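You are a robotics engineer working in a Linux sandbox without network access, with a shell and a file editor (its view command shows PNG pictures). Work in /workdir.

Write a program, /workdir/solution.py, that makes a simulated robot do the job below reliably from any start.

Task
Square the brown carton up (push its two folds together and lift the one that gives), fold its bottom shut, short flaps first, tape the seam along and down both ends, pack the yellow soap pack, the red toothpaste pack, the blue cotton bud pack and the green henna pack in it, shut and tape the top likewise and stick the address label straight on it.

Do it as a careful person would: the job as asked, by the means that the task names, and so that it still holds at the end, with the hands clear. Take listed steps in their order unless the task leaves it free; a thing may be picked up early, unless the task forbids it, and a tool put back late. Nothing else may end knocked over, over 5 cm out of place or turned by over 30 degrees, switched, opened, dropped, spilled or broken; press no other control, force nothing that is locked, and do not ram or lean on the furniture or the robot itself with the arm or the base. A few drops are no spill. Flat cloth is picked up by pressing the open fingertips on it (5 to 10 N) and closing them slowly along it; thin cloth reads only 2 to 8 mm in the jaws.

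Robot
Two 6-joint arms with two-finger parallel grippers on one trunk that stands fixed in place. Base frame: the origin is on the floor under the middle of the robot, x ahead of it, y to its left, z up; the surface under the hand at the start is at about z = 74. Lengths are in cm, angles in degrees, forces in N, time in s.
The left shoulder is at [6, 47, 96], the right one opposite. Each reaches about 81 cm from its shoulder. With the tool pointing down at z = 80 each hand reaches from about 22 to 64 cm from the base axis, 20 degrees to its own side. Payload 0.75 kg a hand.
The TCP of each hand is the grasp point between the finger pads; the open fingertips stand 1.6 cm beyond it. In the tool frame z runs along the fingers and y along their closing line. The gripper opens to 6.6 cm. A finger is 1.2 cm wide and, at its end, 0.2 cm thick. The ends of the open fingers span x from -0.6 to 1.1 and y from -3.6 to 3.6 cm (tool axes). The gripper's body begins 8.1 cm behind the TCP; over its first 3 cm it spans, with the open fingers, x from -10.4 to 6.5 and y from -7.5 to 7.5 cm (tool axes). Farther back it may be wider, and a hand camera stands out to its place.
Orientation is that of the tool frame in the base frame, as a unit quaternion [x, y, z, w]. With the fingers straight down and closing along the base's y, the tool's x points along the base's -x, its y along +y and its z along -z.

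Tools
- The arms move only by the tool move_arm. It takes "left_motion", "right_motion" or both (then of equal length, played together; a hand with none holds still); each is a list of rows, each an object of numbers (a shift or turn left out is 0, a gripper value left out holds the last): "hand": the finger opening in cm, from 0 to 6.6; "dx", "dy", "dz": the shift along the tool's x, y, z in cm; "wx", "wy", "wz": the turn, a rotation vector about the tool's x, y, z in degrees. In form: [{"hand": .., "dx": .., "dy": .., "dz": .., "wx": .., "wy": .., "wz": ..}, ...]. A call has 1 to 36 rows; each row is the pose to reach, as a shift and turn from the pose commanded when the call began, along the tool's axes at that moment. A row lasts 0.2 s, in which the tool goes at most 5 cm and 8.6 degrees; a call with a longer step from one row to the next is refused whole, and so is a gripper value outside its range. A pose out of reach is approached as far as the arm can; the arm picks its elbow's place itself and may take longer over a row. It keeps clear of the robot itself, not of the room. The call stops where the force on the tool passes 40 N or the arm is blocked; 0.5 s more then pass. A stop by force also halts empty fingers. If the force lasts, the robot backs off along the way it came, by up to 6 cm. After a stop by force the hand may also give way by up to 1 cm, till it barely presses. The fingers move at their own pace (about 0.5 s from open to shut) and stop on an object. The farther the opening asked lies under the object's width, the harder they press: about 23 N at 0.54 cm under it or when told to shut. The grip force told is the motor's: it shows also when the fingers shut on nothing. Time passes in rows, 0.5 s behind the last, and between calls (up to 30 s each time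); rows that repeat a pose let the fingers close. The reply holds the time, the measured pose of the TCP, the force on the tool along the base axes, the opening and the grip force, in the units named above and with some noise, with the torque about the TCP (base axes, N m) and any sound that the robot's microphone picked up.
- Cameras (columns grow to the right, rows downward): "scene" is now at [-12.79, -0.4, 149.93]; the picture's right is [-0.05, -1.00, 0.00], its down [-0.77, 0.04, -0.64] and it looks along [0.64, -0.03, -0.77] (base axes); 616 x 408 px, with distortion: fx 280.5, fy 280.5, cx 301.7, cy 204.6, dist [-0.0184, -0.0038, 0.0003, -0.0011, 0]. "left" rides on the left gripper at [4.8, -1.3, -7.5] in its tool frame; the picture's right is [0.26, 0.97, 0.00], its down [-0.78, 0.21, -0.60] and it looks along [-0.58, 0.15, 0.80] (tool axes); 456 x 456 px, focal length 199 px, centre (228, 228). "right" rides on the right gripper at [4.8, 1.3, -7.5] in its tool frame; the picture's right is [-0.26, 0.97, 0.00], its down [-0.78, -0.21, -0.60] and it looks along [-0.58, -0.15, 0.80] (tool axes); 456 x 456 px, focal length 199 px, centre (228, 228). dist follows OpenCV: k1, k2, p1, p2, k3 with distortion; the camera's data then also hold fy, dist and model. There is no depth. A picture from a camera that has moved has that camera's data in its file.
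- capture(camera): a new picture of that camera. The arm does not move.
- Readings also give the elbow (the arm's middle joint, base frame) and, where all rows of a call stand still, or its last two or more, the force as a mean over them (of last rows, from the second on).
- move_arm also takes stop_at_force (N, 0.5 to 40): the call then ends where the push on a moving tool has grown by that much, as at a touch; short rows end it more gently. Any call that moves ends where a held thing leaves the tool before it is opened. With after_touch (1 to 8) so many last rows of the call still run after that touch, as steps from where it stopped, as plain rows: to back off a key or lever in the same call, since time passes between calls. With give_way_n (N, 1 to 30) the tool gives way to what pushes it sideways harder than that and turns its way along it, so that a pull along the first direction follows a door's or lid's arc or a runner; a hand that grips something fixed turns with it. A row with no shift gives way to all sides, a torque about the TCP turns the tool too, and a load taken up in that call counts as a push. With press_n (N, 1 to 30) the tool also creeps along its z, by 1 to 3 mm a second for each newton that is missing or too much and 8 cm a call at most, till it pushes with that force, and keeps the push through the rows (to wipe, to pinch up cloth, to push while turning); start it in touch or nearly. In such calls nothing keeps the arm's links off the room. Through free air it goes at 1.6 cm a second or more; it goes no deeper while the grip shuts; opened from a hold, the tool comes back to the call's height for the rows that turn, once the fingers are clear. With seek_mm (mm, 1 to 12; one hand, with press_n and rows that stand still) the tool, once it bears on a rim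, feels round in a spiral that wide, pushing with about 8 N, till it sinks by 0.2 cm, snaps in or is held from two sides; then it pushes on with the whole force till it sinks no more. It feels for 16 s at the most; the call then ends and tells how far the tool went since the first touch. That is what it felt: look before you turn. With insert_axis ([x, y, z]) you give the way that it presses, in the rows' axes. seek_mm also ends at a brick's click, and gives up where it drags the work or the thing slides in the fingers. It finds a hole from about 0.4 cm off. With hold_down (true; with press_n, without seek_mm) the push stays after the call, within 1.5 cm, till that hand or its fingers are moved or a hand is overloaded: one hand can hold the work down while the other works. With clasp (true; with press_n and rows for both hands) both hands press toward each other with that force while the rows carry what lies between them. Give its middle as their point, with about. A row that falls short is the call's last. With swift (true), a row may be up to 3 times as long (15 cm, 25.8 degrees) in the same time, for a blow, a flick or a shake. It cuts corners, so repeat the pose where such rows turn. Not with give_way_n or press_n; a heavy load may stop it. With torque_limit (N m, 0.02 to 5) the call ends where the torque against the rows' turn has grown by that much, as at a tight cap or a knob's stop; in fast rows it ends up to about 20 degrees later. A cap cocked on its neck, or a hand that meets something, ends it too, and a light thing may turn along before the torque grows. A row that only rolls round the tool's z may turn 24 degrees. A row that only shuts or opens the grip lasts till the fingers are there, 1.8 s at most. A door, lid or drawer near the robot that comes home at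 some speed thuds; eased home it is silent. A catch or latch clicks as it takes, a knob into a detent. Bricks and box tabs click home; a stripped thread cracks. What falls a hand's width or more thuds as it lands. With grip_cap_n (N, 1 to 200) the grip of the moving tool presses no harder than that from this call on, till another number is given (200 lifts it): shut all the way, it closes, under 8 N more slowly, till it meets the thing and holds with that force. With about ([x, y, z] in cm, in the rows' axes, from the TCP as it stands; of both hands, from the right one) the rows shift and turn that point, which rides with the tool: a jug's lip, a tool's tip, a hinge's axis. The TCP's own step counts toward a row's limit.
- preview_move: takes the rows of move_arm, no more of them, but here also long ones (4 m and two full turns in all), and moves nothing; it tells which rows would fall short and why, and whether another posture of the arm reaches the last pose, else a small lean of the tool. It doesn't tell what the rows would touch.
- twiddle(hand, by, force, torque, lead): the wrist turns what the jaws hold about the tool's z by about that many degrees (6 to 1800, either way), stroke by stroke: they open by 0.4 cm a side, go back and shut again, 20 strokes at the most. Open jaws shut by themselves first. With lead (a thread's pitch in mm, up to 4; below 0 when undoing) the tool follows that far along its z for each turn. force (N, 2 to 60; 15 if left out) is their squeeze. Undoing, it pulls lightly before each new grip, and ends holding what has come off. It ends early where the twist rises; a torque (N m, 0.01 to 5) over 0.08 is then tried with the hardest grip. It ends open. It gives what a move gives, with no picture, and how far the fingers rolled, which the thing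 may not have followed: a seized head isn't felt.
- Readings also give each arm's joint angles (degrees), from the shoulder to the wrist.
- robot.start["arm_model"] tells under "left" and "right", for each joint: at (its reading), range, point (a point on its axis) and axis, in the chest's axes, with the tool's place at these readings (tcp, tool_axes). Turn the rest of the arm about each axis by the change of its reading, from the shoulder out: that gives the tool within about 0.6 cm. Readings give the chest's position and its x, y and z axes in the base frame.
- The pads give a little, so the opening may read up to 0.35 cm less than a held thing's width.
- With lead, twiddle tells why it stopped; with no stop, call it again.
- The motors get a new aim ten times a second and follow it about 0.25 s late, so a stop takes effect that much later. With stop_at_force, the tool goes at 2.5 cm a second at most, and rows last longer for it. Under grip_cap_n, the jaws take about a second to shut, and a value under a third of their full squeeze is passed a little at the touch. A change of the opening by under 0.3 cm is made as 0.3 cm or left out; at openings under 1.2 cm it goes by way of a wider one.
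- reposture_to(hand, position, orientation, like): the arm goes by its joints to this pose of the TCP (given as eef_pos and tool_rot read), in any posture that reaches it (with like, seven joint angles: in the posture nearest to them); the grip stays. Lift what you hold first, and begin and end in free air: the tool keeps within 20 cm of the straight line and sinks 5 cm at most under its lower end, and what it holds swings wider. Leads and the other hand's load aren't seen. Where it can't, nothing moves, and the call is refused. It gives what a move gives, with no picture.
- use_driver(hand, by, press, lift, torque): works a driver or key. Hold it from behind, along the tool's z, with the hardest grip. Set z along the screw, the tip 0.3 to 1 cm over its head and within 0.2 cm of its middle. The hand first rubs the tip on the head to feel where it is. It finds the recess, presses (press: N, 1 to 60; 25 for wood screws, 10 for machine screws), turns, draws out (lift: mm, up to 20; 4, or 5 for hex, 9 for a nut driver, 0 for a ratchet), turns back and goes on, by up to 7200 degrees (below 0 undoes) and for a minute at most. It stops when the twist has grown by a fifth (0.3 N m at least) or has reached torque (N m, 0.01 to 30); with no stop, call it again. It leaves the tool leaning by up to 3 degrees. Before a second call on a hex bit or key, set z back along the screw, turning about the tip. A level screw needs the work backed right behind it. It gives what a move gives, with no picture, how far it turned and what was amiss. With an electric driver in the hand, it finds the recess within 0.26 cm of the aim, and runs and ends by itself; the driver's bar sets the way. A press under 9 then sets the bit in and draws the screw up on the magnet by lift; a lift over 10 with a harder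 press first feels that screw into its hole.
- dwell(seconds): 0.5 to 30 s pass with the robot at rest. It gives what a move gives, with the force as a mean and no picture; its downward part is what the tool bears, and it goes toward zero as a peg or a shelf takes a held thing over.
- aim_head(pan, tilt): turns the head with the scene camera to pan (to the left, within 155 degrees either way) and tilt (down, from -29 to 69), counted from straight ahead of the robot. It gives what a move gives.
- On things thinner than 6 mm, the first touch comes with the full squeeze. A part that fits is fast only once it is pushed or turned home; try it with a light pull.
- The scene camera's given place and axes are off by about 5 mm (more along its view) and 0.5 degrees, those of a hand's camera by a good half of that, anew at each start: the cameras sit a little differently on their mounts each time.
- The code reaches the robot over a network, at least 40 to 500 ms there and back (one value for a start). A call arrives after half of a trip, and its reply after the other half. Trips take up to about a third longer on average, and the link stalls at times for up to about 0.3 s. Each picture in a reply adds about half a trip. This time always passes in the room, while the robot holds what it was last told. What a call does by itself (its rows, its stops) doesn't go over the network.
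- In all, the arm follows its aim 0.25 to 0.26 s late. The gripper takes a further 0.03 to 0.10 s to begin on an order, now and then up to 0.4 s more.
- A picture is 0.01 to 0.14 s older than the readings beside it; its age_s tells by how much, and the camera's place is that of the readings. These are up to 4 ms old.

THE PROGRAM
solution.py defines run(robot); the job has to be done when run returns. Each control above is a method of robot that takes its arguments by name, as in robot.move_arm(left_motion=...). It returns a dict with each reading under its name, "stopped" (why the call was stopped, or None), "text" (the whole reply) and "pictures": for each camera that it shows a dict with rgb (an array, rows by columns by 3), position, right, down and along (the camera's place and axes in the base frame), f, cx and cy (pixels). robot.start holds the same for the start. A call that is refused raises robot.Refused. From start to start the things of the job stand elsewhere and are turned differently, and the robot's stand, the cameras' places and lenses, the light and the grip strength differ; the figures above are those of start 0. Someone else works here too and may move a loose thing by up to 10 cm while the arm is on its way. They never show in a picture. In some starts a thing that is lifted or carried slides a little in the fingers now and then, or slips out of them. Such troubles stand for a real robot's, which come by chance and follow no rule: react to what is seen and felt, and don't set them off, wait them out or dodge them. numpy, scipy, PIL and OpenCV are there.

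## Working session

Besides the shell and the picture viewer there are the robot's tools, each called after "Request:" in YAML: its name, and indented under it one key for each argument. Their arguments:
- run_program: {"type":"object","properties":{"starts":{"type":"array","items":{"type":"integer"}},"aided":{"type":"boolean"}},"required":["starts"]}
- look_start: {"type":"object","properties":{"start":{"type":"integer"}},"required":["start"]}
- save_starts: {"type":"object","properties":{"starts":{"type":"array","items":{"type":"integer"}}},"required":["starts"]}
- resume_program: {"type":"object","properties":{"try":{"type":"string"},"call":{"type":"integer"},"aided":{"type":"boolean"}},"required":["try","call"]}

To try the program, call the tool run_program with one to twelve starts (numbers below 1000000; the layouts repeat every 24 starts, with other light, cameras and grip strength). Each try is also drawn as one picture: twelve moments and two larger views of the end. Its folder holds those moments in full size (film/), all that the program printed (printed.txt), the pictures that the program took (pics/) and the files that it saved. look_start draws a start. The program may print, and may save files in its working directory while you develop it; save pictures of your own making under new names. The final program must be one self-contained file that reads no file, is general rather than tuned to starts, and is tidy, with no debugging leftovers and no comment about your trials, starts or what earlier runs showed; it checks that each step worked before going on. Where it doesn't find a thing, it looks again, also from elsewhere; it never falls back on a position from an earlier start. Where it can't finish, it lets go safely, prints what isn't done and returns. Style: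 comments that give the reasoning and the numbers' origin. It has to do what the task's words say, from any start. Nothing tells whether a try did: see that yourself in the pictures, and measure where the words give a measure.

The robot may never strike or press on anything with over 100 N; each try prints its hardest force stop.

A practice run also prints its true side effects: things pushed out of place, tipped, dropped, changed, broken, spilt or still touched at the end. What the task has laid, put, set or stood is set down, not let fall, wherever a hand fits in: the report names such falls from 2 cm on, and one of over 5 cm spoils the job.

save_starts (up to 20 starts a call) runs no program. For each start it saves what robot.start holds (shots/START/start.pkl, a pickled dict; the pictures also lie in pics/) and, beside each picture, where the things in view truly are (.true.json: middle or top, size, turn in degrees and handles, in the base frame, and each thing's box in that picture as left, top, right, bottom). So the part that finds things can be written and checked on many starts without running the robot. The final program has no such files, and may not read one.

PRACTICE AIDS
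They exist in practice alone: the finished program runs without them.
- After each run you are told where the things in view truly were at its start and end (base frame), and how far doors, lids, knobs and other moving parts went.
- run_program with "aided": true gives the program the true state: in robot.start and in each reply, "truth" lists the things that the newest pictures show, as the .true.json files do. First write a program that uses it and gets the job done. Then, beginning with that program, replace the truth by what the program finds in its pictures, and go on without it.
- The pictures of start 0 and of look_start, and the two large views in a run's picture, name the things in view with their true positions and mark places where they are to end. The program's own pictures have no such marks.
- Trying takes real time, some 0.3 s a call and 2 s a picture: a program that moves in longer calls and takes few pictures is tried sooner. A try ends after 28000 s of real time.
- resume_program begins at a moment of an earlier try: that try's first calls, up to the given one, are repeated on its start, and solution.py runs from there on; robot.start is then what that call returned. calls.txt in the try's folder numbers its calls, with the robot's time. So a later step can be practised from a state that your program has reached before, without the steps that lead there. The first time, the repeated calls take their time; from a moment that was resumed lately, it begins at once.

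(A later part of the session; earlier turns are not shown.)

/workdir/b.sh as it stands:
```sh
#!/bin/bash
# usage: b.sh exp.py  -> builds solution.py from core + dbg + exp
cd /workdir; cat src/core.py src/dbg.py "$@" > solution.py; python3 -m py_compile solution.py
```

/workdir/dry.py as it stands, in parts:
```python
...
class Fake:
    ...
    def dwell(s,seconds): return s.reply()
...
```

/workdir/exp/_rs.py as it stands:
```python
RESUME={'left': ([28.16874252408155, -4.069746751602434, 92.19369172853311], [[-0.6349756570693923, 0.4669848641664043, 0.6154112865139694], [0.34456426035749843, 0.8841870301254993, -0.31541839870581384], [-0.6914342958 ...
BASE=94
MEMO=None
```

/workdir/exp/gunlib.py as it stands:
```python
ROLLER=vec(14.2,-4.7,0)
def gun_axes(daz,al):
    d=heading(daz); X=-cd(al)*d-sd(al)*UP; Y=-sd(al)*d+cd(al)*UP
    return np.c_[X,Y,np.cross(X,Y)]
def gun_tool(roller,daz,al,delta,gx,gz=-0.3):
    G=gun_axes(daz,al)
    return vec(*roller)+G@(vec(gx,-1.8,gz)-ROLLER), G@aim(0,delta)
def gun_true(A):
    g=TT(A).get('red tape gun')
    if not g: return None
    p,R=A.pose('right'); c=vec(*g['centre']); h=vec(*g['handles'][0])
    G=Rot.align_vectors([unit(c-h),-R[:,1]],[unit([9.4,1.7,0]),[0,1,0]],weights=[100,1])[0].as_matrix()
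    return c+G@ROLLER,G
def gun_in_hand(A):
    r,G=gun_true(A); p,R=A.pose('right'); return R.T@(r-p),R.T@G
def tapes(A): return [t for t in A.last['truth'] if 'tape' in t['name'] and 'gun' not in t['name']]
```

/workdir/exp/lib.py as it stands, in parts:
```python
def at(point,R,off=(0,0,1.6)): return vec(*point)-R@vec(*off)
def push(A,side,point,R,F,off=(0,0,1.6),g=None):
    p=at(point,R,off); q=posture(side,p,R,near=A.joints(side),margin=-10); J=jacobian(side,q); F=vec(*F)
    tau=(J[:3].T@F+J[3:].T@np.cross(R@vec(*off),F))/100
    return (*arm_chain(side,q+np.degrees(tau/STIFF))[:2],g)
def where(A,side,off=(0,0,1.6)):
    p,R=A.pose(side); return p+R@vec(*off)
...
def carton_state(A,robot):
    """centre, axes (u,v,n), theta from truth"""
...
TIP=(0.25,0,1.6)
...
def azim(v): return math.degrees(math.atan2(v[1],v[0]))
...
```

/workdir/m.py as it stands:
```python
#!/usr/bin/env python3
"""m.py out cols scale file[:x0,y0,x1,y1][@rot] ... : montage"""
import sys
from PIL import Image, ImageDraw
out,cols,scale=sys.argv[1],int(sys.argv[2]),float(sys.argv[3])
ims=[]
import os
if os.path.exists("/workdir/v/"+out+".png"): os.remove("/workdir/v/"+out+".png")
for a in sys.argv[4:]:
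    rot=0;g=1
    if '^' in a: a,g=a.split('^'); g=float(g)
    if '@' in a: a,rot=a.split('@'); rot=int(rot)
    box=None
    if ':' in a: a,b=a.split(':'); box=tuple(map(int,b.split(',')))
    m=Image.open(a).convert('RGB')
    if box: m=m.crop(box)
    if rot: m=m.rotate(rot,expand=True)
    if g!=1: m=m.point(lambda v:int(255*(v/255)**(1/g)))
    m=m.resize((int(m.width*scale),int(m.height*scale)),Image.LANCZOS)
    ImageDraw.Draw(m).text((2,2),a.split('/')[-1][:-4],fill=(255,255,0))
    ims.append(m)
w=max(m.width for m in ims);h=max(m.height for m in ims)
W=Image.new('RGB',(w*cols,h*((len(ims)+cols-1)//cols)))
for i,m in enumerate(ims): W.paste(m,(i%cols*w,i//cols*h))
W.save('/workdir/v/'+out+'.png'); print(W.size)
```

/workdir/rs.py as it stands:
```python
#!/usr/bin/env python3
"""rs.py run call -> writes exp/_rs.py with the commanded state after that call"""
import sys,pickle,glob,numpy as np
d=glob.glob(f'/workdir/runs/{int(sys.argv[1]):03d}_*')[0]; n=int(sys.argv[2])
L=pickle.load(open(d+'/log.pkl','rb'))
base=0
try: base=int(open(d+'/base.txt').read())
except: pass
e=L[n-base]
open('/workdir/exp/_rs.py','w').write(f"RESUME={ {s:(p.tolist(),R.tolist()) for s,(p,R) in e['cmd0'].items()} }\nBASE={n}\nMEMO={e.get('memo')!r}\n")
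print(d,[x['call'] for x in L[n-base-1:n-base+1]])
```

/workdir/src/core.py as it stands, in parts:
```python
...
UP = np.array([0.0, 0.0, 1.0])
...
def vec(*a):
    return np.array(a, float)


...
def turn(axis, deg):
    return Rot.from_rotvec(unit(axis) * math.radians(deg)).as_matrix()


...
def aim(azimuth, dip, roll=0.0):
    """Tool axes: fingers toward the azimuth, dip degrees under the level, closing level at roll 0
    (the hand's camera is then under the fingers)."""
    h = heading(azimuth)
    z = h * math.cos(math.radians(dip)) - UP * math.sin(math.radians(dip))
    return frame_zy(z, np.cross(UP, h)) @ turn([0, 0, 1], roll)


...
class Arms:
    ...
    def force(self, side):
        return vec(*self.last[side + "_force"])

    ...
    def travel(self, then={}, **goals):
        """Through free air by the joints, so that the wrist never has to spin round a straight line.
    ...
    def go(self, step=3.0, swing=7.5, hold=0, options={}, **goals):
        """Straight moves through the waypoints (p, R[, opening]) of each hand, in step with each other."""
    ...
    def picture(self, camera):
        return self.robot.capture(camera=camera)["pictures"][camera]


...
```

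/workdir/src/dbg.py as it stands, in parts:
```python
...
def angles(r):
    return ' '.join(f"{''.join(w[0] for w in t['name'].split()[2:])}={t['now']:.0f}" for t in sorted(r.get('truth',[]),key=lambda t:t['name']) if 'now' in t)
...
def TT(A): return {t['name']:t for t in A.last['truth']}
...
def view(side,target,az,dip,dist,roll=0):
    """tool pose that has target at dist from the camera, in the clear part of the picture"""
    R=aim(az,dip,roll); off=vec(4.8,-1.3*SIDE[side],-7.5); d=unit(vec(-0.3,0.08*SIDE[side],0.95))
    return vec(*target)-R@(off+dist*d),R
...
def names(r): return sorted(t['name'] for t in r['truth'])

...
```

```bash
cd /workdir; cat > exp/e19.py <<'EOF'
def exp(A,robot):
    fake=type(robot.r).__name__=='Fake'
    c,M,th=carton_state(A,robot); u=M[:,0]; d=-u; n=np.cross(UP,u); top=c+5.15*UP; daz=azim(d)
    A.go(left=(A.cmd['left'][0]-1.1*UP,None)); A.picture('right'); A.last=robot.dwell(seconds=0.5); print(angles(A.last))
    off,H=gun_in_hand(A) if not fake else (vec(12.4,3.6,14.2),aim(0,38,180).T); print(off)
    def T(x,z,al,F=vec(0,0,0),y=0): return push(A,'right',top+x*d+z*UP+y*n,gun_axes(daz,al)@H.T,F,off)
    def tell(tag):
        g=gun_true(A); m=where(A,'right',off)-top
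        if g: e=g[0]-top; print(tag,A.last['stopped'],'roller',vec(e@d,e@n,e[2]),'m',vec(m@d,m@n,m[2]),'al',round(math.degrees(math.atan2(-g[1][2,0],-g[1][:,0]@d))),' '.join(w for w in angles(A.last).split() if w[:3] in('bbf','fbf')),TT(A).get('brown carton',{}).get('centre'),tapes(A))
    A.travel(then=dict(right=[T(-15,-5,90),T(0,1,80),T(11,1,35),T(13,-5,20)]),right=[T(-17,6,88)]); A.picture('scene'); A.last=robot.dwell(seconds=0.5); tell('above')
    if not fake: off,H=gun_in_hand(A); print(off)
    A.go(step=1.5,right=T(-15,-3.5,88,y=0.5)); tell('pre')
    A.go(step=0.7,right=T(-12.55,-3.5,88,5*d)); tell('press')
    A.go(step=0.7,right=T(-12.55,0,88,5*d)); tell('up1')
    A.go(step=0.7,right=T(-12.55,3,88,4*d)); tell('up2')
    A.go(step=0.7,right=T(-12,3.8,86,2*d)); tell('up3')
    A.go(step=0.7,right=T(-10.5,3.2,84)); tell('corner')
    for x in (-8,-3,2): A.go(step=1,right=T(x,1.5,80,-4*UP)); tell(x)
    A.picture('right'); A.picture('scene'); A.last=robot.dwell(seconds=0.5); tell('end'); print(names(A.last)); print(robot.lastr['text'][-600:] if not fake else '')
EOF
python3 rs.py 35 94; ./b.sh exp/_rs.py exp/lib.py exp/gunlib.py exp/e19.py; python3 dry.py 35 94 | grep '^   \['
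```

```text
/workdir/runs/035_start2 ['dwell', 'dwell']
```

Request:
resume_program:
  try: "runs/035_start2"
  call: 94
  aided: true

```text
start 2: the program ran to its end; ended at 209 s after 19 calls; force stops 0; side effects: pk gun is still touched; parcel front bottom is still touched; picture: runs/037_start2/film.png
truly, at the start (base frame, cm): brown carton middle [42.7, 1.5, 74.2], turned -90.0 degrees; yellow soap pack middle [35.3, 21.8, 76.4], turned 0.0 degrees; brown carton inside top [38.5, 1.5, 81.8], turned -90.0 degrees; red toothpaste pack middle [37.6, 30.8, 76.4], turned 0.0 degrees; blue cotton bud pack middle [52.8, 30.8, 76.6], turned 0.0 degrees; green henna pack middle [50.3, 21.8, 76.5], turned 0.0 degrees; address label middle [47.3, -48.0, 82.3], turned -90.0 degrees; beige parts board middle [43.8, 25.8, 74.4], turned -90.0 degrees; brown carton back bottom flap middle [34.1, -13.5, 75.1], turned to 0.0 degrees (shut 90.0, open 0.0); brown carton back wall middle [42.7, -13.5, 75.1], turned to 178.0 degrees (shut 90.0, open 0.0); brown carton front bottom flap middle [34.1, 1.5, 74.2], turned to 0.0 degrees (shut 90.0, open 0.0); brown carton left bottom flap middle [34.5, 5.0, 74.8], turned to 0.0 degrees (shut 90.0, open 0.0); brown carton left wall middle [42.7, 5.0, 74.8], turned to 2.0 degrees (shut 90.0, open 0.0); brown carton back top flap middle [51.4, -13.5, 75.1], turned to 0.0 degrees (shut 90.0, open 0.0); brown carton front top flap middle [51.4, 1.5, 74.2], turned to 0.0 degrees (shut 90.0, open 0.0); brown carton left top flap middle [51.0, 5.0, 74.8], turned to 0.0 degrees (shut 90.0, open 0.0)
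truly, at the end (base frame, cm): brown carton middle [31.8, -15.0, 86.4], turned -28.0 degrees; yellow soap pack middle [35.4, 22.1, 76.4], turned 0.0 degrees; brown carton inside top [35.4, -8.2, 90.6], turned -28.0 degrees; red toothpaste pack middle [37.6, 30.8, 76.4], turned 0.0 degrees; blue cotton bud pack middle [52.8, 30.8, 76.6], turned 0.0 degrees; green henna pack middle [50.3, 21.8, 76.5], turned 0.0 degrees; address label middle [47.3, -48.0, 82.3], turned -90.0 degrees; brown carton left bottom flap middle [29.1, -5.0, 89.9], turned to 104.2 degrees (shut 90.0, open 0.0); brown carton left wall middle [25.9, -3.1, 86.4], turned to 87.4 degrees (shut 90.0, open 0.0); red tape gun middle [36.0, -8.5, 107.3], turned -30.0 degrees; brown carton front bottom flap middle [33.6, -11.7, 91.2], turned to 90.7 degrees (shut 90.0, open 0.0); brown carton back bottom flap middle [37.8, -5.1, 91.2], turned to 90.5 degrees (shut 90.0, open 0.0); brown carton back wall middle [39.6, -1.8, 86.4], turned to 92.6 degrees (shut 90.0, open 0.0); brown carton left top flap middle [25.9, -3.1, 78.1], turned to -0.0 degrees (shut 90.0, open 0.0); brown carton right bottom flap middle [42.3, -11.7, 90.4], turned to 96.5 degrees (shut 90.0, open 0.0); brown carton front top flap middle [31.9, -15.0, 77.8], turned to 0.5 degrees (shut 90.0, open 0.0)
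truly, parts that move: brown carton back bottom flap turns from 90 (shut) to 0 (open) degrees: 0 at the start, 0 to 90.5 on the way, 90.5 at the end; brown carton back wall turns from 90 (shut) to 0 (open) degrees: 178 at the start, 92.6 to 178 on the way, 92.6 at the end; brown carton front bottom flap turns from 90 (shut) to 0 (open) degrees: 0 at the start, 0 to 90.7 on the way, 90.7 at the end; brown carton left bottom flap turns from 90 (shut) to 0 (open) degrees: 0 at the start, 0 to 104.2 on the way, 104.2 at the end; brown carton left wall turns from 90 (shut) to 0 (open) degrees: 2 at the start, 2 to 87.4 on the way, 87.4 at the end; brown carton back top flap turns from 90 (shut) to 0 (open) degrees: 0 at the start, 0 to 0 on the way, 0 at the end; brown carton front top flap turns from 90 (shut) to 0 (open) degrees: 0 at the start, 0 to 0.6 on the way, 0.5 at the end; brown carton left top flap turns from 90 (shut) to 0 (open) degrees: 0 at the start, 0 to 0 on the way, -0 at the end
carton [35.8 -8.4 86.4] u [0.88, -0.47, -0.0] v [-0.0, 0.0, -1.0] 87.4 res 0.1 bbf=80 bw=93 fbf=82 lbf=104 ltf=-0 lw=87 rbf=97
bbf=87 bw=93 fbf=90 lbf=104 ltf=-0 lw=87 rbf=97
[12.7  3.4 14.1]
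above None roller [-16.7  -0.2   5.6] m [-16.8  -0.4   5.6] al 89 bbf=88 fbf=91 [31.9, -15.0, 86.4] []
[12.5  3.5 14.2]
pre None roller [-14.8  -0.   -5.1] m [-14.8  -0.   -5. ] al 90 bbf=88 fbf=91 [31.9, -15.0, 86.4] []
press None roller [-12.8  -0.3  -5.2] m [-11.4  -0.1  -4.9] al 85 bbf=88 fbf=91 [31.6, -14.9, 86.6] []
up1 None roller [-12.5  -0.3  -2.3] m [-10.8  -0.3  -2. ] al 85 bbf=88 fbf=91 [31.5, -14.9, 86.6] []
up2 None roller [-11.6   0.    1.5] m [-10.1   0.2   1.8] al 86 bbf=89 fbf=91 [31.5, -14.9, 86.6] []
up3 None roller [-9.8 -0.   1.8] m [-10.  -0.   2.] al 89 bbf=88 fbf=91 [31.8, -15.0, 86.4] []
corner None roller [-10.1  -0.2   1.6] m [-10.3  -0.4   1.8] al 86 bbf=88 fbf=91 [31.8, -15.0, 86.4] []
-8 None roller [-8.4 -0.4  1. ] m [-8.4 -0.2  1.2] al 80 bbf=90 fbf=91 [31.8, -15.0, 86.4] []
-3 None roller [-3.  -0.2  1. ] m [-3.4 -0.2  1.2] al 81 bbf=90 fbf=91 [31.8, -15.0, 86.4] []
2 None roller [ 2.1 -0.2  1. ] m [ 1.7 -0.   1.3] al 81 bbf=90 fbf=91 [31.8, -15.0, 86.4] []
end None roller [ 2.1 -0.1  1. ] m [ 1.7 -0.   1.3] al 81 bbf=90 fbf=91 [31.8, -15.0, 86.4] []
['address label', 'blue cotton bud pack', 'brown carton', 'brown carton back bottom flap', 'brown carton back wall', 'brown carton front bottom flap', 'brown carton front top flap', 'brown carton inside', 'brown carton left bottom flap', 'brown carton left top flap', 'brown carton left wall', 'brown carton right bottom flap', 'green henna pack', 'red tape gun', 'red toothpaste pack', 'yellow soap pack']
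left_joint angles: [77.4, 26.5, 0.0, 89.7, 127.8, -43.0, -96.6]
left_elbow: [10.1, 28.72, 120.19]
right_eef_pos: [34.43, -6.57, 112.0]
right_tool_rot: [-0.509, 0.791, 0.085, 0.33]
right_force: [5.3, 7.4, 6.3]
right_mean force: [6.33, 7.59, 6.61]
right_wrist_torque: [0.28, -0.09, 0.04]
right_opening: 2.19
right_finger_force: 23.0
right_joint angles: [57.6, 1.7, 0.0, 85.4, -8.2, 53.9, -5.5]
right_elbow: [9.69, -41.19, 125.78]
chest position: [0.01, -0.02, 96.01]
chest axes: [[1.0, 0.0, 0.0001], [0.0, 1.0, 0.0], [-0.0001, 0.0, 1.0]]
head pan, tilt: [0.1, 48.1]
stops so far: 4, the hardest at 44 N
```

```bash
cd /workdir; ls runs/037_start2/pics runs/037_start2/film | tail -30
```

```text
runs/037_start2/film:
00_179s.png
01_179s.png
02_183s.png
03_183s.png
04_190s.png
05_190s.png
06_201s.png
07_201s.png
08_208s.png
09_208s.png
10_209s.png
11_209s.png

runs/037_start2/pics:
128_scene.json
128_scene.png
130_right.json
130_right.png
133_scene.json
133_scene.png
145_right.json
145_right.png
146_scene.json
146_scene.png
```

View /workdir/runs/037_start2/film.png

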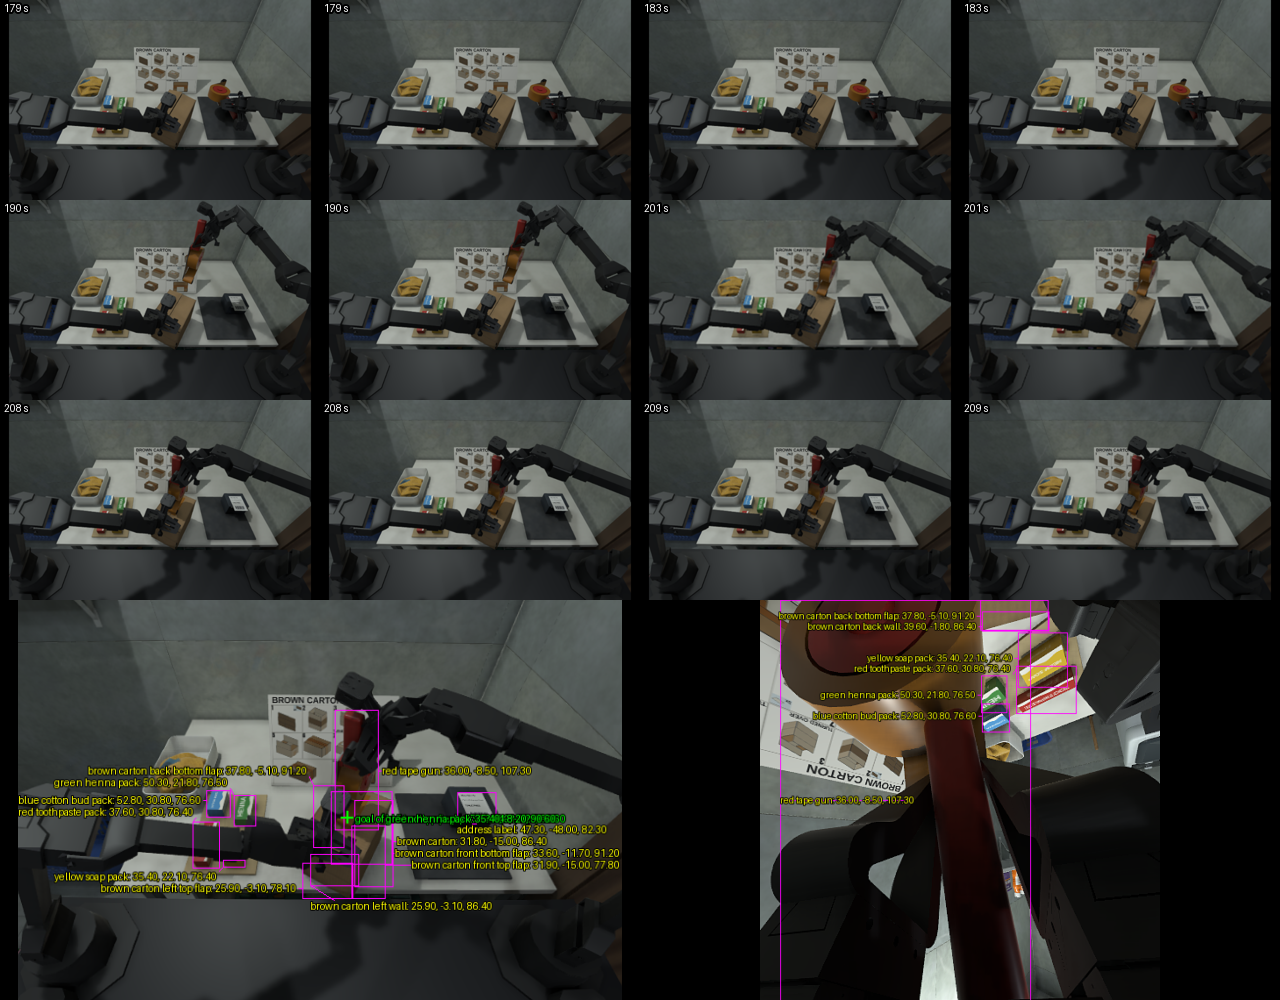

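```bash
cd /workdir; tail -4 runs/037_start2/calls.txt; cat > exp/e20.py <<'EOF'
def exp(A,robot):
    fake=type(robot.r).__name__=='Fake'
    c,M,th=carton_state(A,robot); u=M[:,0]; d=-u; n=np.cross(UP,u); top=c+5.15*UP; daz=azim(d)
    off,H=vec(12.5,3.5,14.2),aim(0,38,180).T
    A.last=robot.dwell(seconds=0.5)
    if not fake: H=gun_in_hand(A)[1]
    def T(x,z,al,F=vec(0,0,0),y=0): return push(A,'right',top+x*d+z*UP+y*n,gun_axes(daz,al)@H.T,F,off)
    def tell(tag):
        g=gun_true(A); m=where(A,'right',off)-top
        if g: e=g[0]-top; print(tag,A.last['stopped'],'roller',vec(e@d,e@n,e[2]),'m',vec(m@d,m@n,m[2]),'al',round(math.degrees(math.atan2(-g[1][2,0],-g[1][:,0]@d))),' '.join(w for w in angles(A.last).split() if w[:3] in('bbf','fbf')),TT(A).get('brown carton',{}).get('centre'),tapes(A))
    A.go(left=(A.cmd['left'][0]+vec(-2,5,5),None)); tell('left off')
    A.travel(left=view('left',top+4*u,-50,35,26)); A.picture('left'); A.last=robot.dwell(seconds=0.5); tell('look')
    A.go(step=1,right=T(6,1.5,60,-4*UP)); tell(6); A.picture('left')
    A.go(step=1,right=T(10,1.5,35,-4*UP)); tell(10); A.picture('left')
    A.picture('scene'); A.last=robot.dwell(seconds=0.5)
EOF
python3 rs.py 37 112; ./b.sh exp/_rs.py exp/lib.py exp/gunlib.py exp/e20.py; python3 dry.py 37 112 | grep '^   \['
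```

```text
110 207.5 s move_arm
111 207.7 s capture
112 208.0 s capture
113 209.4 s dwell
/workdir/runs/037_start2 ['capture', 'dwell']Traceback (most recent call last):
  File "/workdir/dry.py", line 61, in <module>
    G=runpy.run_path('/workdir/solution.py'); F=Fake(G,L,n-base-1)
                                                ~~~~^^^^^^^^^^^^^^
  File "/workdir/dry.py", line 22, in __init__
    s.cmd=dict(L[i+1]['cmd0']); s.q={k:np.delete(np.array(s.start[k+'_joint angles']),2) for k in s.cmd}; s.g={k:s.start[k+'_opening'] for k in s.cmd}
                                                          ~~~~~~~^^^^^^^^^^^^^^^^^^^
KeyError: 'left_joint angles'
```

```bash
cd /workdir; python3 rs.py 37 110; ./b.sh exp/_rs.py exp/lib.py exp/gunlib.py exp/e20.py; python3 dry.py 37 110 | grep '^   \['
```

```text
/workdir/runs/037_start2 ['move_arm', 'capture']
   [3] n=11 r sp12 m64(j5) pit54 jmp3  HANDS 2.3
   [4] n=12 r sp10 m46(j5) pit63 jmp3  HANDS 0.2
```

Request:
resume_program:
  try: "runs/037_start2"
  call: 110
  aided: true

```text
start 2: the program ran to its end; ended at 222 s after 12 calls; force stops 0; side effects: pk gun is still touched; picture: runs/038_start2/film.png
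truly, at the start (base frame, cm): brown carton middle [42.7, 1.5, 74.2], turned -90.0 degrees; yellow soap pack middle [35.3, 21.8, 76.4], turned 0.0 degrees; brown carton inside top [38.5, 1.5, 81.8], turned -90.0 degrees; red toothpaste pack middle [37.6, 30.8, 76.4], turned 0.0 degrees; blue cotton bud pack middle [52.8, 30.8, 76.6], turned 0.0 degrees; green henna pack middle [50.3, 21.8, 76.5], turned 0.0 degrees; address label middle [47.3, -48.0, 82.3], turned -90.0 degrees; beige parts board middle [43.8, 25.8, 74.4], turned -90.0 degrees; brown carton back bottom flap middle [34.1, -13.5, 75.1], turned to 0.0 degrees (shut 90.0, open 0.0); brown carton back wall middle [42.7, -13.5, 75.1], turned to 178.0 degrees (shut 90.0, open 0.0); brown carton front bottom flap middle [34.1, 1.5, 74.2], turned to 0.0 degrees (shut 90.0, open 0.0); brown carton left bottom flap middle [34.5, 5.0, 74.8], turned to 0.0 degrees (shut 90.0, open 0.0); brown carton left wall middle [42.7, 5.0, 74.8], turned to 2.0 degrees (shut 90.0, open 0.0); brown carton back top flap middle [51.4, -13.5, 75.1], turned to 0.0 degrees (shut 90.0, open 0.0); brown carton front top flap middle [51.4, 1.5, 74.2], turned to 0.0 degrees (shut 90.0, open 0.0); brown carton left top flap middle [51.0, 5.0, 74.8], turned to 0.0 degrees (shut 90.0, open 0.0)
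truly, at the end (base frame, cm): brown carton middle [31.8, -15.0, 86.4], turned -28.0 degrees; yellow soap pack middle [35.4, 22.1, 76.4], turned 0.0 degrees; brown carton inside top [35.4, -8.3, 90.6], turned -28.0 degrees; red toothpaste pack middle [37.6, 30.8, 76.4], turned 0.0 degrees; blue cotton bud pack middle [52.8, 30.8, 76.6], turned 0.0 degrees; green henna pack middle [50.3, 21.8, 76.5], turned 0.0 degrees; address label middle [47.3, -48.0, 82.3], turned -90.0 degrees; red tape gun middle [22.9, -2.1, 105.3], turned -36.0 degrees; brown carton left bottom flap middle [29.1, -5.0, 89.9], turned to 104.2 degrees (shut 90.0, open 0.0); brown carton left wall middle [25.9, -3.1, 86.4], turned to 87.4 degrees (shut 90.0, open 0.0); brown carton back bottom flap middle [37.8, -5.2, 91.2], turned to 90.5 degrees (shut 90.0, open 0.0); brown carton front bottom flap middle [33.6, -11.7, 91.2], turned to 90.7 degrees (shut 90.0, open 0.0); brown carton back wall middle [39.6, -1.8, 86.4], turned to 92.6 degrees (shut 90.0, open 0.0); brown carton left top flap middle [25.9, -3.1, 78.2], turned to -0.0 degrees (shut 90.0, open 0.0); brown carton right bottom flap middle [42.3, -11.8, 90.4], turned to 96.5 degrees (shut 90.0, open 0.0); brown carton back top flap middle [39.6, -1.8, 77.8], turned to 0.8 degrees (shut 90.0, open 0.0)
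truly, parts that move: brown carton back bottom flap turns from 90 (shut) to 0 (open) degrees: 0 at the start, 0 to 90.5 on the way, 90.5 at the end; brown carton back wall turns from 90 (shut) to 0 (open) degrees: 178 at the start, 92.6 to 178 on the way, 92.6 at the end; brown carton front bottom flap turns from 90 (shut) to 0 (open) degrees: 0 at the start, 0 to 90.7 on the way, 90.7 at the end; brown carton left bottom flap turns from 90 (shut) to 0 (open) degrees: 0 at the start, 0 to 104.2 on the way, 104.2 at the end; brown carton left wall turns from 90 (shut) to 0 (open) degrees: 2 at the start, 2 to 87.4 on the way, 87.4 at the end; brown carton back top flap turns from 90 (shut) to 0 (open) degrees: 0 at the start, 0 to 0.8 on the way, 0.8 at the end; brown carton front top flap turns from 90 (shut) to 0 (open) degrees: 0 at the start, 0 to 0.6 on the way, 0.6 at the end; brown carton left top flap turns from 90 (shut) to 0 (open) degrees: 0 at the start, 0 to 0 on the way, -0 at the end
carton [35.7 -8.4 86.4] u [0.88, -0.47, -0.0] v [-0.0, 0.0, -1.0] 87.4 res 0.1 bbf=90 bw=93 fbf=91 ftf=0 lbf=104 ltf=-0 lw=87 rbf=96
left off None roller [ 2.1 -0.1  1. ] m [1.6 0.  1.2] al 81 bbf=90 fbf=91 [31.8, -15.0, 86.4] []
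look None roller [ 2.  -0.1  1. ] m [ 1.6 -0.   1.3] al 80 bbf=90 fbf=91 [31.8, -15.0, 86.4] []
6 None roller [ 5.1 -0.7  1.2] m [ 5.2 -0.4  1.6] al 57 bbf=90 fbf=91 [31.8, -15.0, 86.4] []
10 None roller [ 4.1 -2.1  3. ] m [ 5.2 -0.8  2.5] al 28 bbf=90 fbf=91 [31.8, -15.0, 86.4] []
```

```bash
cd /workdir; ls runs/038_start2/pics/*.png; python3 m.py t 3 1.2 runs/038_start2/pics/*left.png
```

```text
runs/038_start2/pics/147_scene.png
runs/038_start2/pics/151_left.png
runs/038_start2/pics/154_left.png
runs/038_start2/pics/157_left.png
runs/038_start2/pics/158_scene.png
(1641, 547)
```

View /workdir/v/t.png

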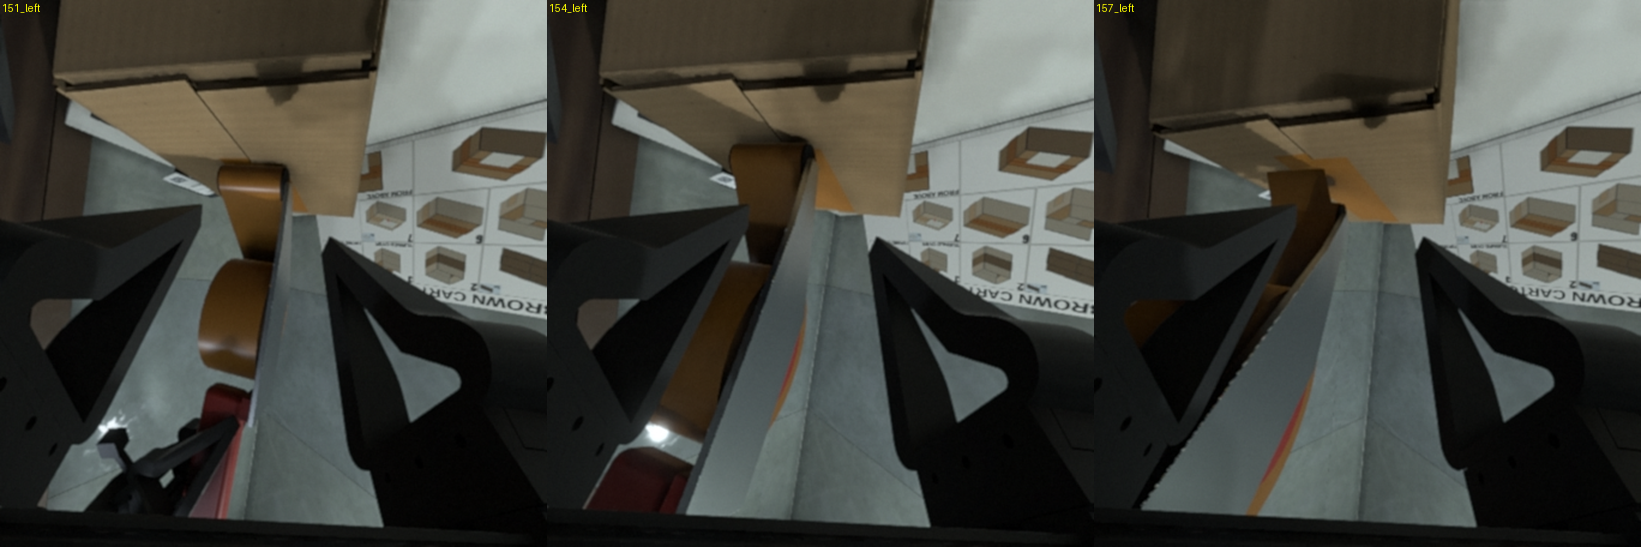

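```bash
cd /workdir
python3 m.py t 2 4 runs/038_start2/pics/157_left.png:100,90,290,260 runs/038_start2/pics/158_scene.png:260,160,450,330
```

```text
(1520, 680)
```

View /workdir/v/t.png

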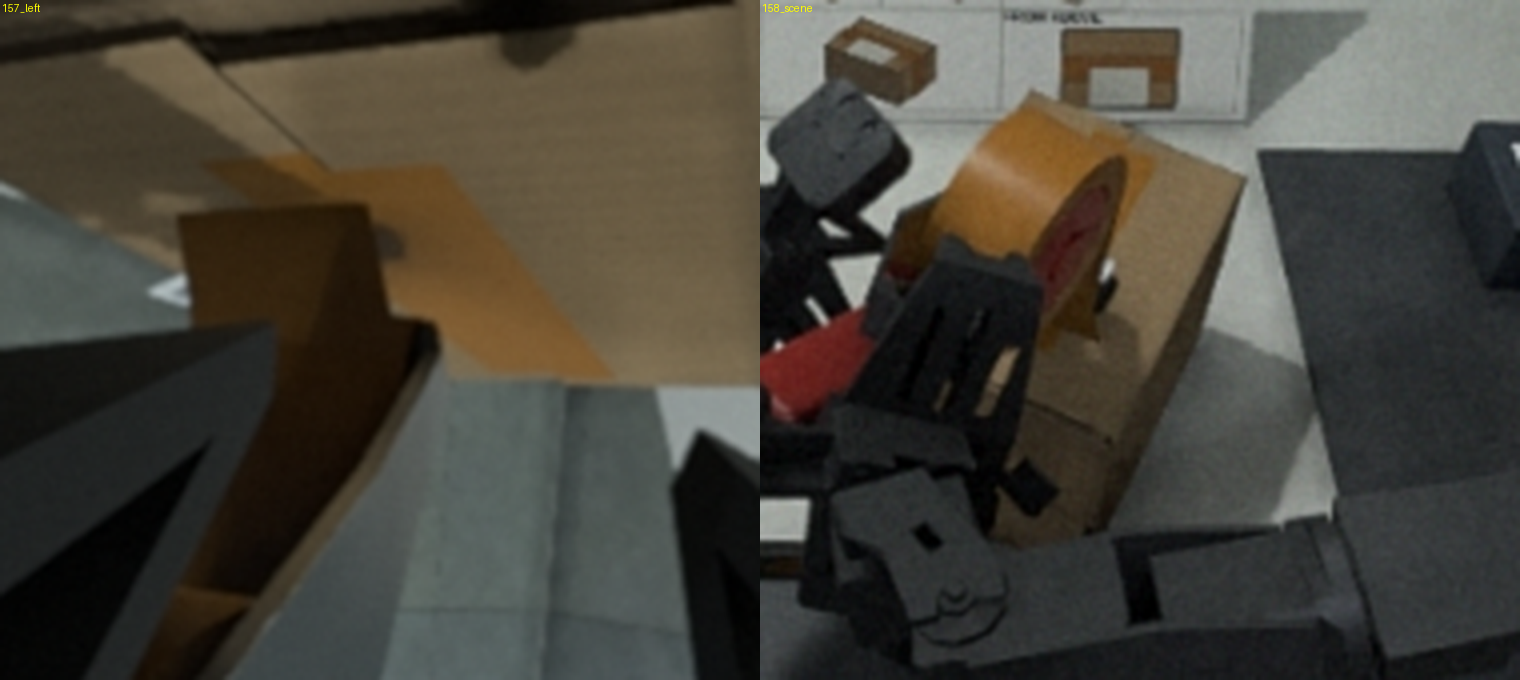

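```bash
cd /workdir; cat > exp/e21.py <<'EOF'
def exp(A,robot):
    fake=type(robot.r).__name__=='Fake'
    c,M,th=carton_state(A,robot); u=M[:,0]; d=-u; n=np.cross(UP,u); top=c+5.15*UP; daz=azim(d)
    off,H=vec(12.5,3.5,14.2),aim(0,38,180).T
    A.last=robot.dwell(seconds=0.5)
    if not fake: H=gun_in_hand(A)[1]
    def T(x,z,al,F=vec(0,0,0),y=0): return push(A,'right',top+x*d+z*UP+y*n,gun_axes(daz,al)@H.T,F,off)
    def tell(tag):
        g=gun_true(A); m=where(A,'right',off)-top
        if g: e=g[0]-top; print(tag,A.last['stopped'],'roller',vec(e@d,e@n,e[2]),'m',vec(m@d,m@n,m[2]),'al',round(math.degrees(math.atan2(-g[1][2,0],-g[1][:,0]@d))),' '.join(w for w in angles(A.last).split() if w[:3] in('bbf','fbf')),TT(A).get('brown carton',{}).get('centre'),A.force('right'))
    A.go(left=(A.cmd['left'][0]+vec(-2,7,5),None))
    R=aim(azim(u)-55,40); P=top+3*u+5.8*n
    A.travel(left=(at(P+4*UP+2*n,R,TIP),R,0)); A.go(step=1,left=push(A,'left',P+0.5*UP,R,-8*UP,TIP)); print(where(A,'left',TIP)-P); tell('held')
    A.go(step=1,right=T(6,1.5,55,-4*UP)); tell(6)
    A.go(step=1,right=T(10.5,1.5,25,-4*UP)); tell(10.5)
    A.go(step=1,right=T(12.3,1.0,15,-3*UP-1*d)); tell('corner')
    A.go(step=1,right=T(12.6,-1.5,10,-3*d)); tell('down1')
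    A.go(step=1,right=T(12.55,-4.5,10,-4*d)); tell('down2'); A.picture('scene')
    A.go(step=1,right=T(17,-4.5,10)); tell('off'); A.picture('scene')
    A.go(right=T(17,6,25)); tell('up')
    A.go(left=(A.cmd['left'][0]+vec(-2,8,6),None))
    A.travel(right=[T(5,12,50,y=-12),T(0,12,70,y=-25)]); A.picture('scene')
    A.travel(left=view('left',top+10*d-3*UP,-55,35,24)); A.picture('left')
    A.travel(left=[view('left',top+8*UP,-55,50,26),view('left',top+11*u-2*UP,-85,75,22)]); A.picture('left')
    A.last=robot.dwell(seconds=0.5);A.last=robot.dwell(seconds=0.5)
EOF
python3 rs.py 37 110; ./b.sh exp/_rs.py exp/lib.py exp/gunlib.py exp/e21.py; python3 dry.py 37 110 -v 2>&1| grep -A5 '^   \[\|Error'
```

```text
/workdir/runs/037_start2 ['move_arm', 'capture']
   [1] n=3 l sp16 m45(j4) pit43 jmp6 
   [2] n=12 l sp11 m41(j2) pit3 jmp7  HANDS 1.7
   [3] n=6 l sp11 m37(j2) pit35 jmp1 
[-0.3  0.4 -1.4]
held None roller [ 2.1 -0.2  1. ] m [ 2.1 -0.3  0.8] al 81 bbf=90 fbf=91 [31.8, -15.0, 86.4] [5.9 7.7 6.2]
   [4] n=12 r sp12 m62(j5) pit54 jmp4 
6 None roller [ 2.  -0.1  1. ] m [ 6.5 -0.3  0.6] al 81 bbf=90 fbf=91 [31.8, -15.0, 86.4] [5.9 7.7 6.2]
   [5] n=14 r sp9 m40(j2) pit66 jmp3 
10.5 None roller [2.  0.1 1. ] m [11.  -0.2  0.2] al 80 bbf=90 fbf=91 [31.8, -15.0, 86.4] [5.9 7.7 6.2]
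   [6] n=5 r sp8 m30(j2) pit86 jmp2 
corner None roller [2.  0.1 1. ] m [12.  -0.1  0.1] al 80 bbf=90 fbf=91 [31.8, -15.0, 86.4] [5.9 7.7 6.2]
   [7] n=4 r sp7 m23(j2) pit92 jmp2 
down1 None roller [ 2.  -0.1  1. ] m [11.1 -0.  -1.3] al 80 bbf=90 fbf=91 [31.8, -15.0, 86.4] [5.9 7.7 6.2]
   [8] n=4 r sp8 m20(j2) pit93 jmp1 
down2 None roller [ 2.  -0.1  1. ] m [10.5 -0.1 -4.3] al 80 bbf=90 fbf=91 [31.8, -15.0, 86.4] [5.9 7.7 6.2]
   [9] n=7 r sp4 m13(j2) pit94 jmp3 
off None roller [2. 0. 1.] m [17.   0.  -4.5] al 80 bbf=90 fbf=91 [31.8, -15.0, 86.4] [5.9 7.7 6.2]
   [10] n=6 r sp4 m17(j2) pit95 jmp4 
up None roller [ 2. -0.  1.] m [17. -0.  6.] al 80 bbf=90 fbf=91 [31.8, -15.0, 86.4] [5.9 7.7 6.2]
   [11] n=4 l sp13 m41(j2) pit35 jmp5 
   [12] n=13 r sp5 m32(j5) pit80 jmp7 
   [13] n=8 l sp18 m43(j3) pit0 jmp8 
Traceback (most recent call last):
  File "/workdir/dry.py", line 63, in <module>
    os.chdir('/tmp'); G['run'](F); print('time',F.t)
                      ~~~~~~~~^^^
  File "/workdir/solution.py", line 254, in run
```

```bash
cd /workdir; python3 - <<'EOF'
s=open('exp/e21.py').read()
i=s.index("    A.travel(left=[view('left',top+8*UP")
s=s[:i]+"""    A.go(left=(A.cmd['left'][0]+vec(0,12,3),None))
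    if not fake: off,H=gun_in_hand(A); print(off)
    G=turn([0,1,0],0); R=G@H.T; P=vec(43.8,-34.2,77.7)+ROLLER
    A.travel(right=(at(P+10*UP,R,off),R)); A.go(step=1,right=(at(P-0.3*UP,R,off),R)); A.picture('right'); print(TT(A).get('red tape gun'))
    A.go(hold=2,right=(None,None,5)); A.go(right=(A.cmd['right'][0]-6*R[:,2]+6*UP,R))
    A.travel(right=view('right',top+11*u-3*UP,120,50,22)); A.picture('right'); A.picture('scene')
    A.last=robot.dwell(seconds=0.5);A.last=robot.dwell(seconds=0.5)
"""
s=s.replace("A.go(left=(A.cmd['left'][0]+vec(-2,7,5),None))","A.go(left=(A.cmd['left'][0]+vec(-1,12,4),None))")
open('exp/e21.py','w').write(s)
EOF
./b.sh exp/_rs.py exp/lib.py exp/gunlib.py exp/e21.py; python3 dry.py 37 110  2>&1| grep  '^   \[\|Error\|Reach'
```

```text
   [2] n=12 l sp11 m41(j2) pit0 jmp7  HANDS 3.6
   [16] n=11 r sp38 m27(j3) pit34 jmp4 table=-0.1 handle=-0.7
   [17] n=3 r sp38 m29(j4) pit52 jmp0 table=-0.1 handle=0.3
   [18] n=4 r sp40 m20(j3) pit38 jmp10 platform=0.9 handle=0.7
```

Request:
resume_program:
  try: "runs/037_start2"
  call: 110
  aided: true

```text
start 2: the program ran to its end; ended at 263 s after 30 calls; force stops 0; side effects: none; picture: runs/039_start2/film.png
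truly, at the start (base frame, cm): brown carton middle [42.7, 1.5, 74.2], turned -90.0 degrees; yellow soap pack middle [35.3, 21.8, 76.4], turned 0.0 degrees; brown carton inside top [38.5, 1.5, 81.8], turned -90.0 degrees; red toothpaste pack middle [37.6, 30.8, 76.4], turned 0.0 degrees; blue cotton bud pack middle [52.8, 30.8, 76.6], turned 0.0 degrees; green henna pack middle [50.3, 21.8, 76.5], turned 0.0 degrees; address label middle [47.3, -48.0, 82.3], turned -90.0 degrees; beige parts board middle [43.8, 25.8, 74.4], turned -90.0 degrees; brown carton back bottom flap middle [34.1, -13.5, 75.1], turned to 0.0 degrees (shut 90.0, open 0.0); brown carton back wall middle [42.7, -13.5, 75.1], turned to 178.0 degrees (shut 90.0, open 0.0); brown carton front bottom flap middle [34.1, 1.5, 74.2], turned to 0.0 degrees (shut 90.0, open 0.0); brown carton left bottom flap middle [34.5, 5.0, 74.8], turned to 0.0 degrees (shut 90.0, open 0.0); brown carton left wall middle [42.7, 5.0, 74.8], turned to 2.0 degrees (shut 90.0, open 0.0); brown carton back top flap middle [51.4, -13.5, 75.1], turned to 0.0 degrees (shut 90.0, open 0.0); brown carton front top flap middle [51.4, 1.5, 74.2], turned to 0.0 degrees (shut 90.0, open 0.0); brown carton left top flap middle [51.0, 5.0, 74.8], turned to 0.0 degrees (shut 90.0, open 0.0)
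truly, at the end (base frame, cm): brown carton middle [31.8, -15.0, 86.4], turned -28.0 degrees; yellow soap pack middle [35.4, 22.1, 76.4], turned 0.0 degrees; brown carton inside top [35.4, -8.3, 90.6], turned -28.0 degrees; red toothpaste pack middle [37.6, 30.8, 76.4], turned 0.0 degrees; blue cotton bud pack middle [52.8, 30.8, 76.6], turned 0.0 degrees; green henna pack middle [50.3, 21.8, 76.5], turned 0.0 degrees; address label middle [47.3, -48.0, 82.3], turned -90.0 degrees; brown carton right bottom flap middle [42.3, -11.8, 90.4], turned to 96.5 degrees (shut 90.0, open 0.0); brown carton right wall middle [45.6, -13.7, 86.4], turned to 87.4 degrees (shut 90.0, open 0.0); brown carton front bottom flap middle [33.6, -11.7, 91.2], turned to 90.6 degrees (shut 90.0, open 0.0); brown carton back bottom flap middle [37.8, -5.2, 91.2], turned to 90.5 degrees (shut 90.0, open 0.0); brown carton right top flap middle [45.5, -13.7, 78.2], turned to 1.1 degrees (shut 90.0, open 0.0); red tape gun middle [43.7, -34.3, 77.7], turned 1.0 degrees; brown carton back wall middle [39.6, -1.8, 86.4], turned to 92.6 degrees (shut 90.0, open 0.0); brown carton left wall middle [25.9, -3.1, 86.4], turned to 87.4 degrees (shut 90.0, open 0.0); brown carton left bottom flap middle [29.1, -5.0, 89.9], turned to 104.2 degrees (shut 90.0, open 0.0)
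truly, parts that move: brown carton back bottom flap turns from 90 (shut) to 0 (open) degrees: 0 at the start, 0 to 90.5 on the way, 90.5 at the end; brown carton back wall turns from 90 (shut) to 0 (open) degrees: 178 at the start, 92.6 to 178 on the way, 92.6 at the end; brown carton front bottom flap turns from 90 (shut) to 0 (open) degrees: 0 at the start, 0 to 90.7 on the way, 90.6 at the end; brown carton left bottom flap turns from 90 (shut) to 0 (open) degrees: 0 at the start, 0 to 104.2 on the way, 104.2 at the end; brown carton left wall turns from 90 (shut) to 0 (open) degrees: 2 at the start, 2 to 87.4 on the way, 87.4 at the end; brown carton back top flap turns from 90 (shut) to 0 (open) degrees: 0 at the start, 0 to 0.8 on the way, 0.8 at the end; brown carton front top flap turns from 90 (shut) to 0 (open) degrees: 0 at the start, 0 to 0.6 on the way, 0.6 at the end; brown carton left top flap turns from 90 (shut) to 0 (open) degrees: 0 at the start, 0 to 0 on the way, -0 at the end
carton [35.7 -8.4 86.4] u [0.88, -0.47, 0.0] v [0.0, 0.0, -1.0] 87.4 res 0.1 bbf=90 bw=93 fbf=91 ftf=0 lbf=104 ltf=-0 lw=87 rw=87
[0.3 0.3 0.9]
held None roller [ 1.5 -0.9  1. ] m [ 1.3 -0.2  1.2] al 80 bbf=90 fbf=91 [31.8, -15.0, 86.4] [4.5 5.4 5.3]
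6 None roller [ 5.  -1.3  1.1] m [ 5.2 -0.5  1.5] al 52 bbf=90 fbf=91 [31.8, -15.0, 86.4] [  1.7 -11.8  -2.4]
10.5 None roller [ 8.9 -1.4  1.3] m [10.1 -0.5  0.7] al 19 bbf=90 fbf=91 [31.8, -15.0, 86.4] [  3.5 -15.1  -0.4]
corner None roller [10.2 -1.2  1.3] m [11.3 -0.3  0.5] al 9 bbf=90 fbf=91 [31.8, -15.0, 86.4] [  5.6 -15.9   1.7]
down1 None roller [10.  -0.8  1.3] m [11.  -0.1  0. ] al 0 bbf=90 fbf=91 [31.8, -15.0, 86.4] [  1.9 -11.4   6.2]
down2 None roller [ 9.2 -0.9  1.4] m [10.2  0.2 -1.7] al -7 bbf=90 fbf=91 [31.8, -15.0, 86.4] [-1.2  2.4  7.7]
off None roller [16.6 -2.5 -7.9] m [16.4  0.1 -5.2] al 16 bbf=90 fbf=91 [31.8, -15.0, 86.4] [  9.4 -18.5   1.9]
up None roller [18.  -2.6  1.3] m [17.1 -0.3  3.9] al 29 bbf=90 fbf=91 [31.8, -15.0, 86.4] [ -2.5   7.  -10.1]
[13.8  5.4 13.7]
{'name': 'red tape gun', 'centre': [43.7, -34.3, 77.7], 'size': [30.7, 12.5, 5.8], 'yaw': 1.0, 'tilt': 0, 'foot_top_z': [74.8, 80.6], 'handles': [[34.3, -36.2, 77.7]]}
```

```bash
cd /workdir; ls runs/039_start2/pics/*.png; P=runs/039_start2/pics; python3 m.py t 3 1.1 $(ls $P/*left.png | tail -1) $(ls $P/*right.png | tail -1) $(ls $P/*scene.png | tail -1):150,0,606,408
```

```text
runs/039_start2/pics/148_scene.png
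runs/039_start2/pics/159_scene.png
runs/039_start2/pics/161_scene.png
runs/039_start2/pics/165_scene.png
runs/039_start2/pics/167_left.png
runs/039_start2/pics/171_right.png
runs/039_start2/pics/176_right.png
runs/039_start2/pics/177_scene.png
(1503, 501)
```

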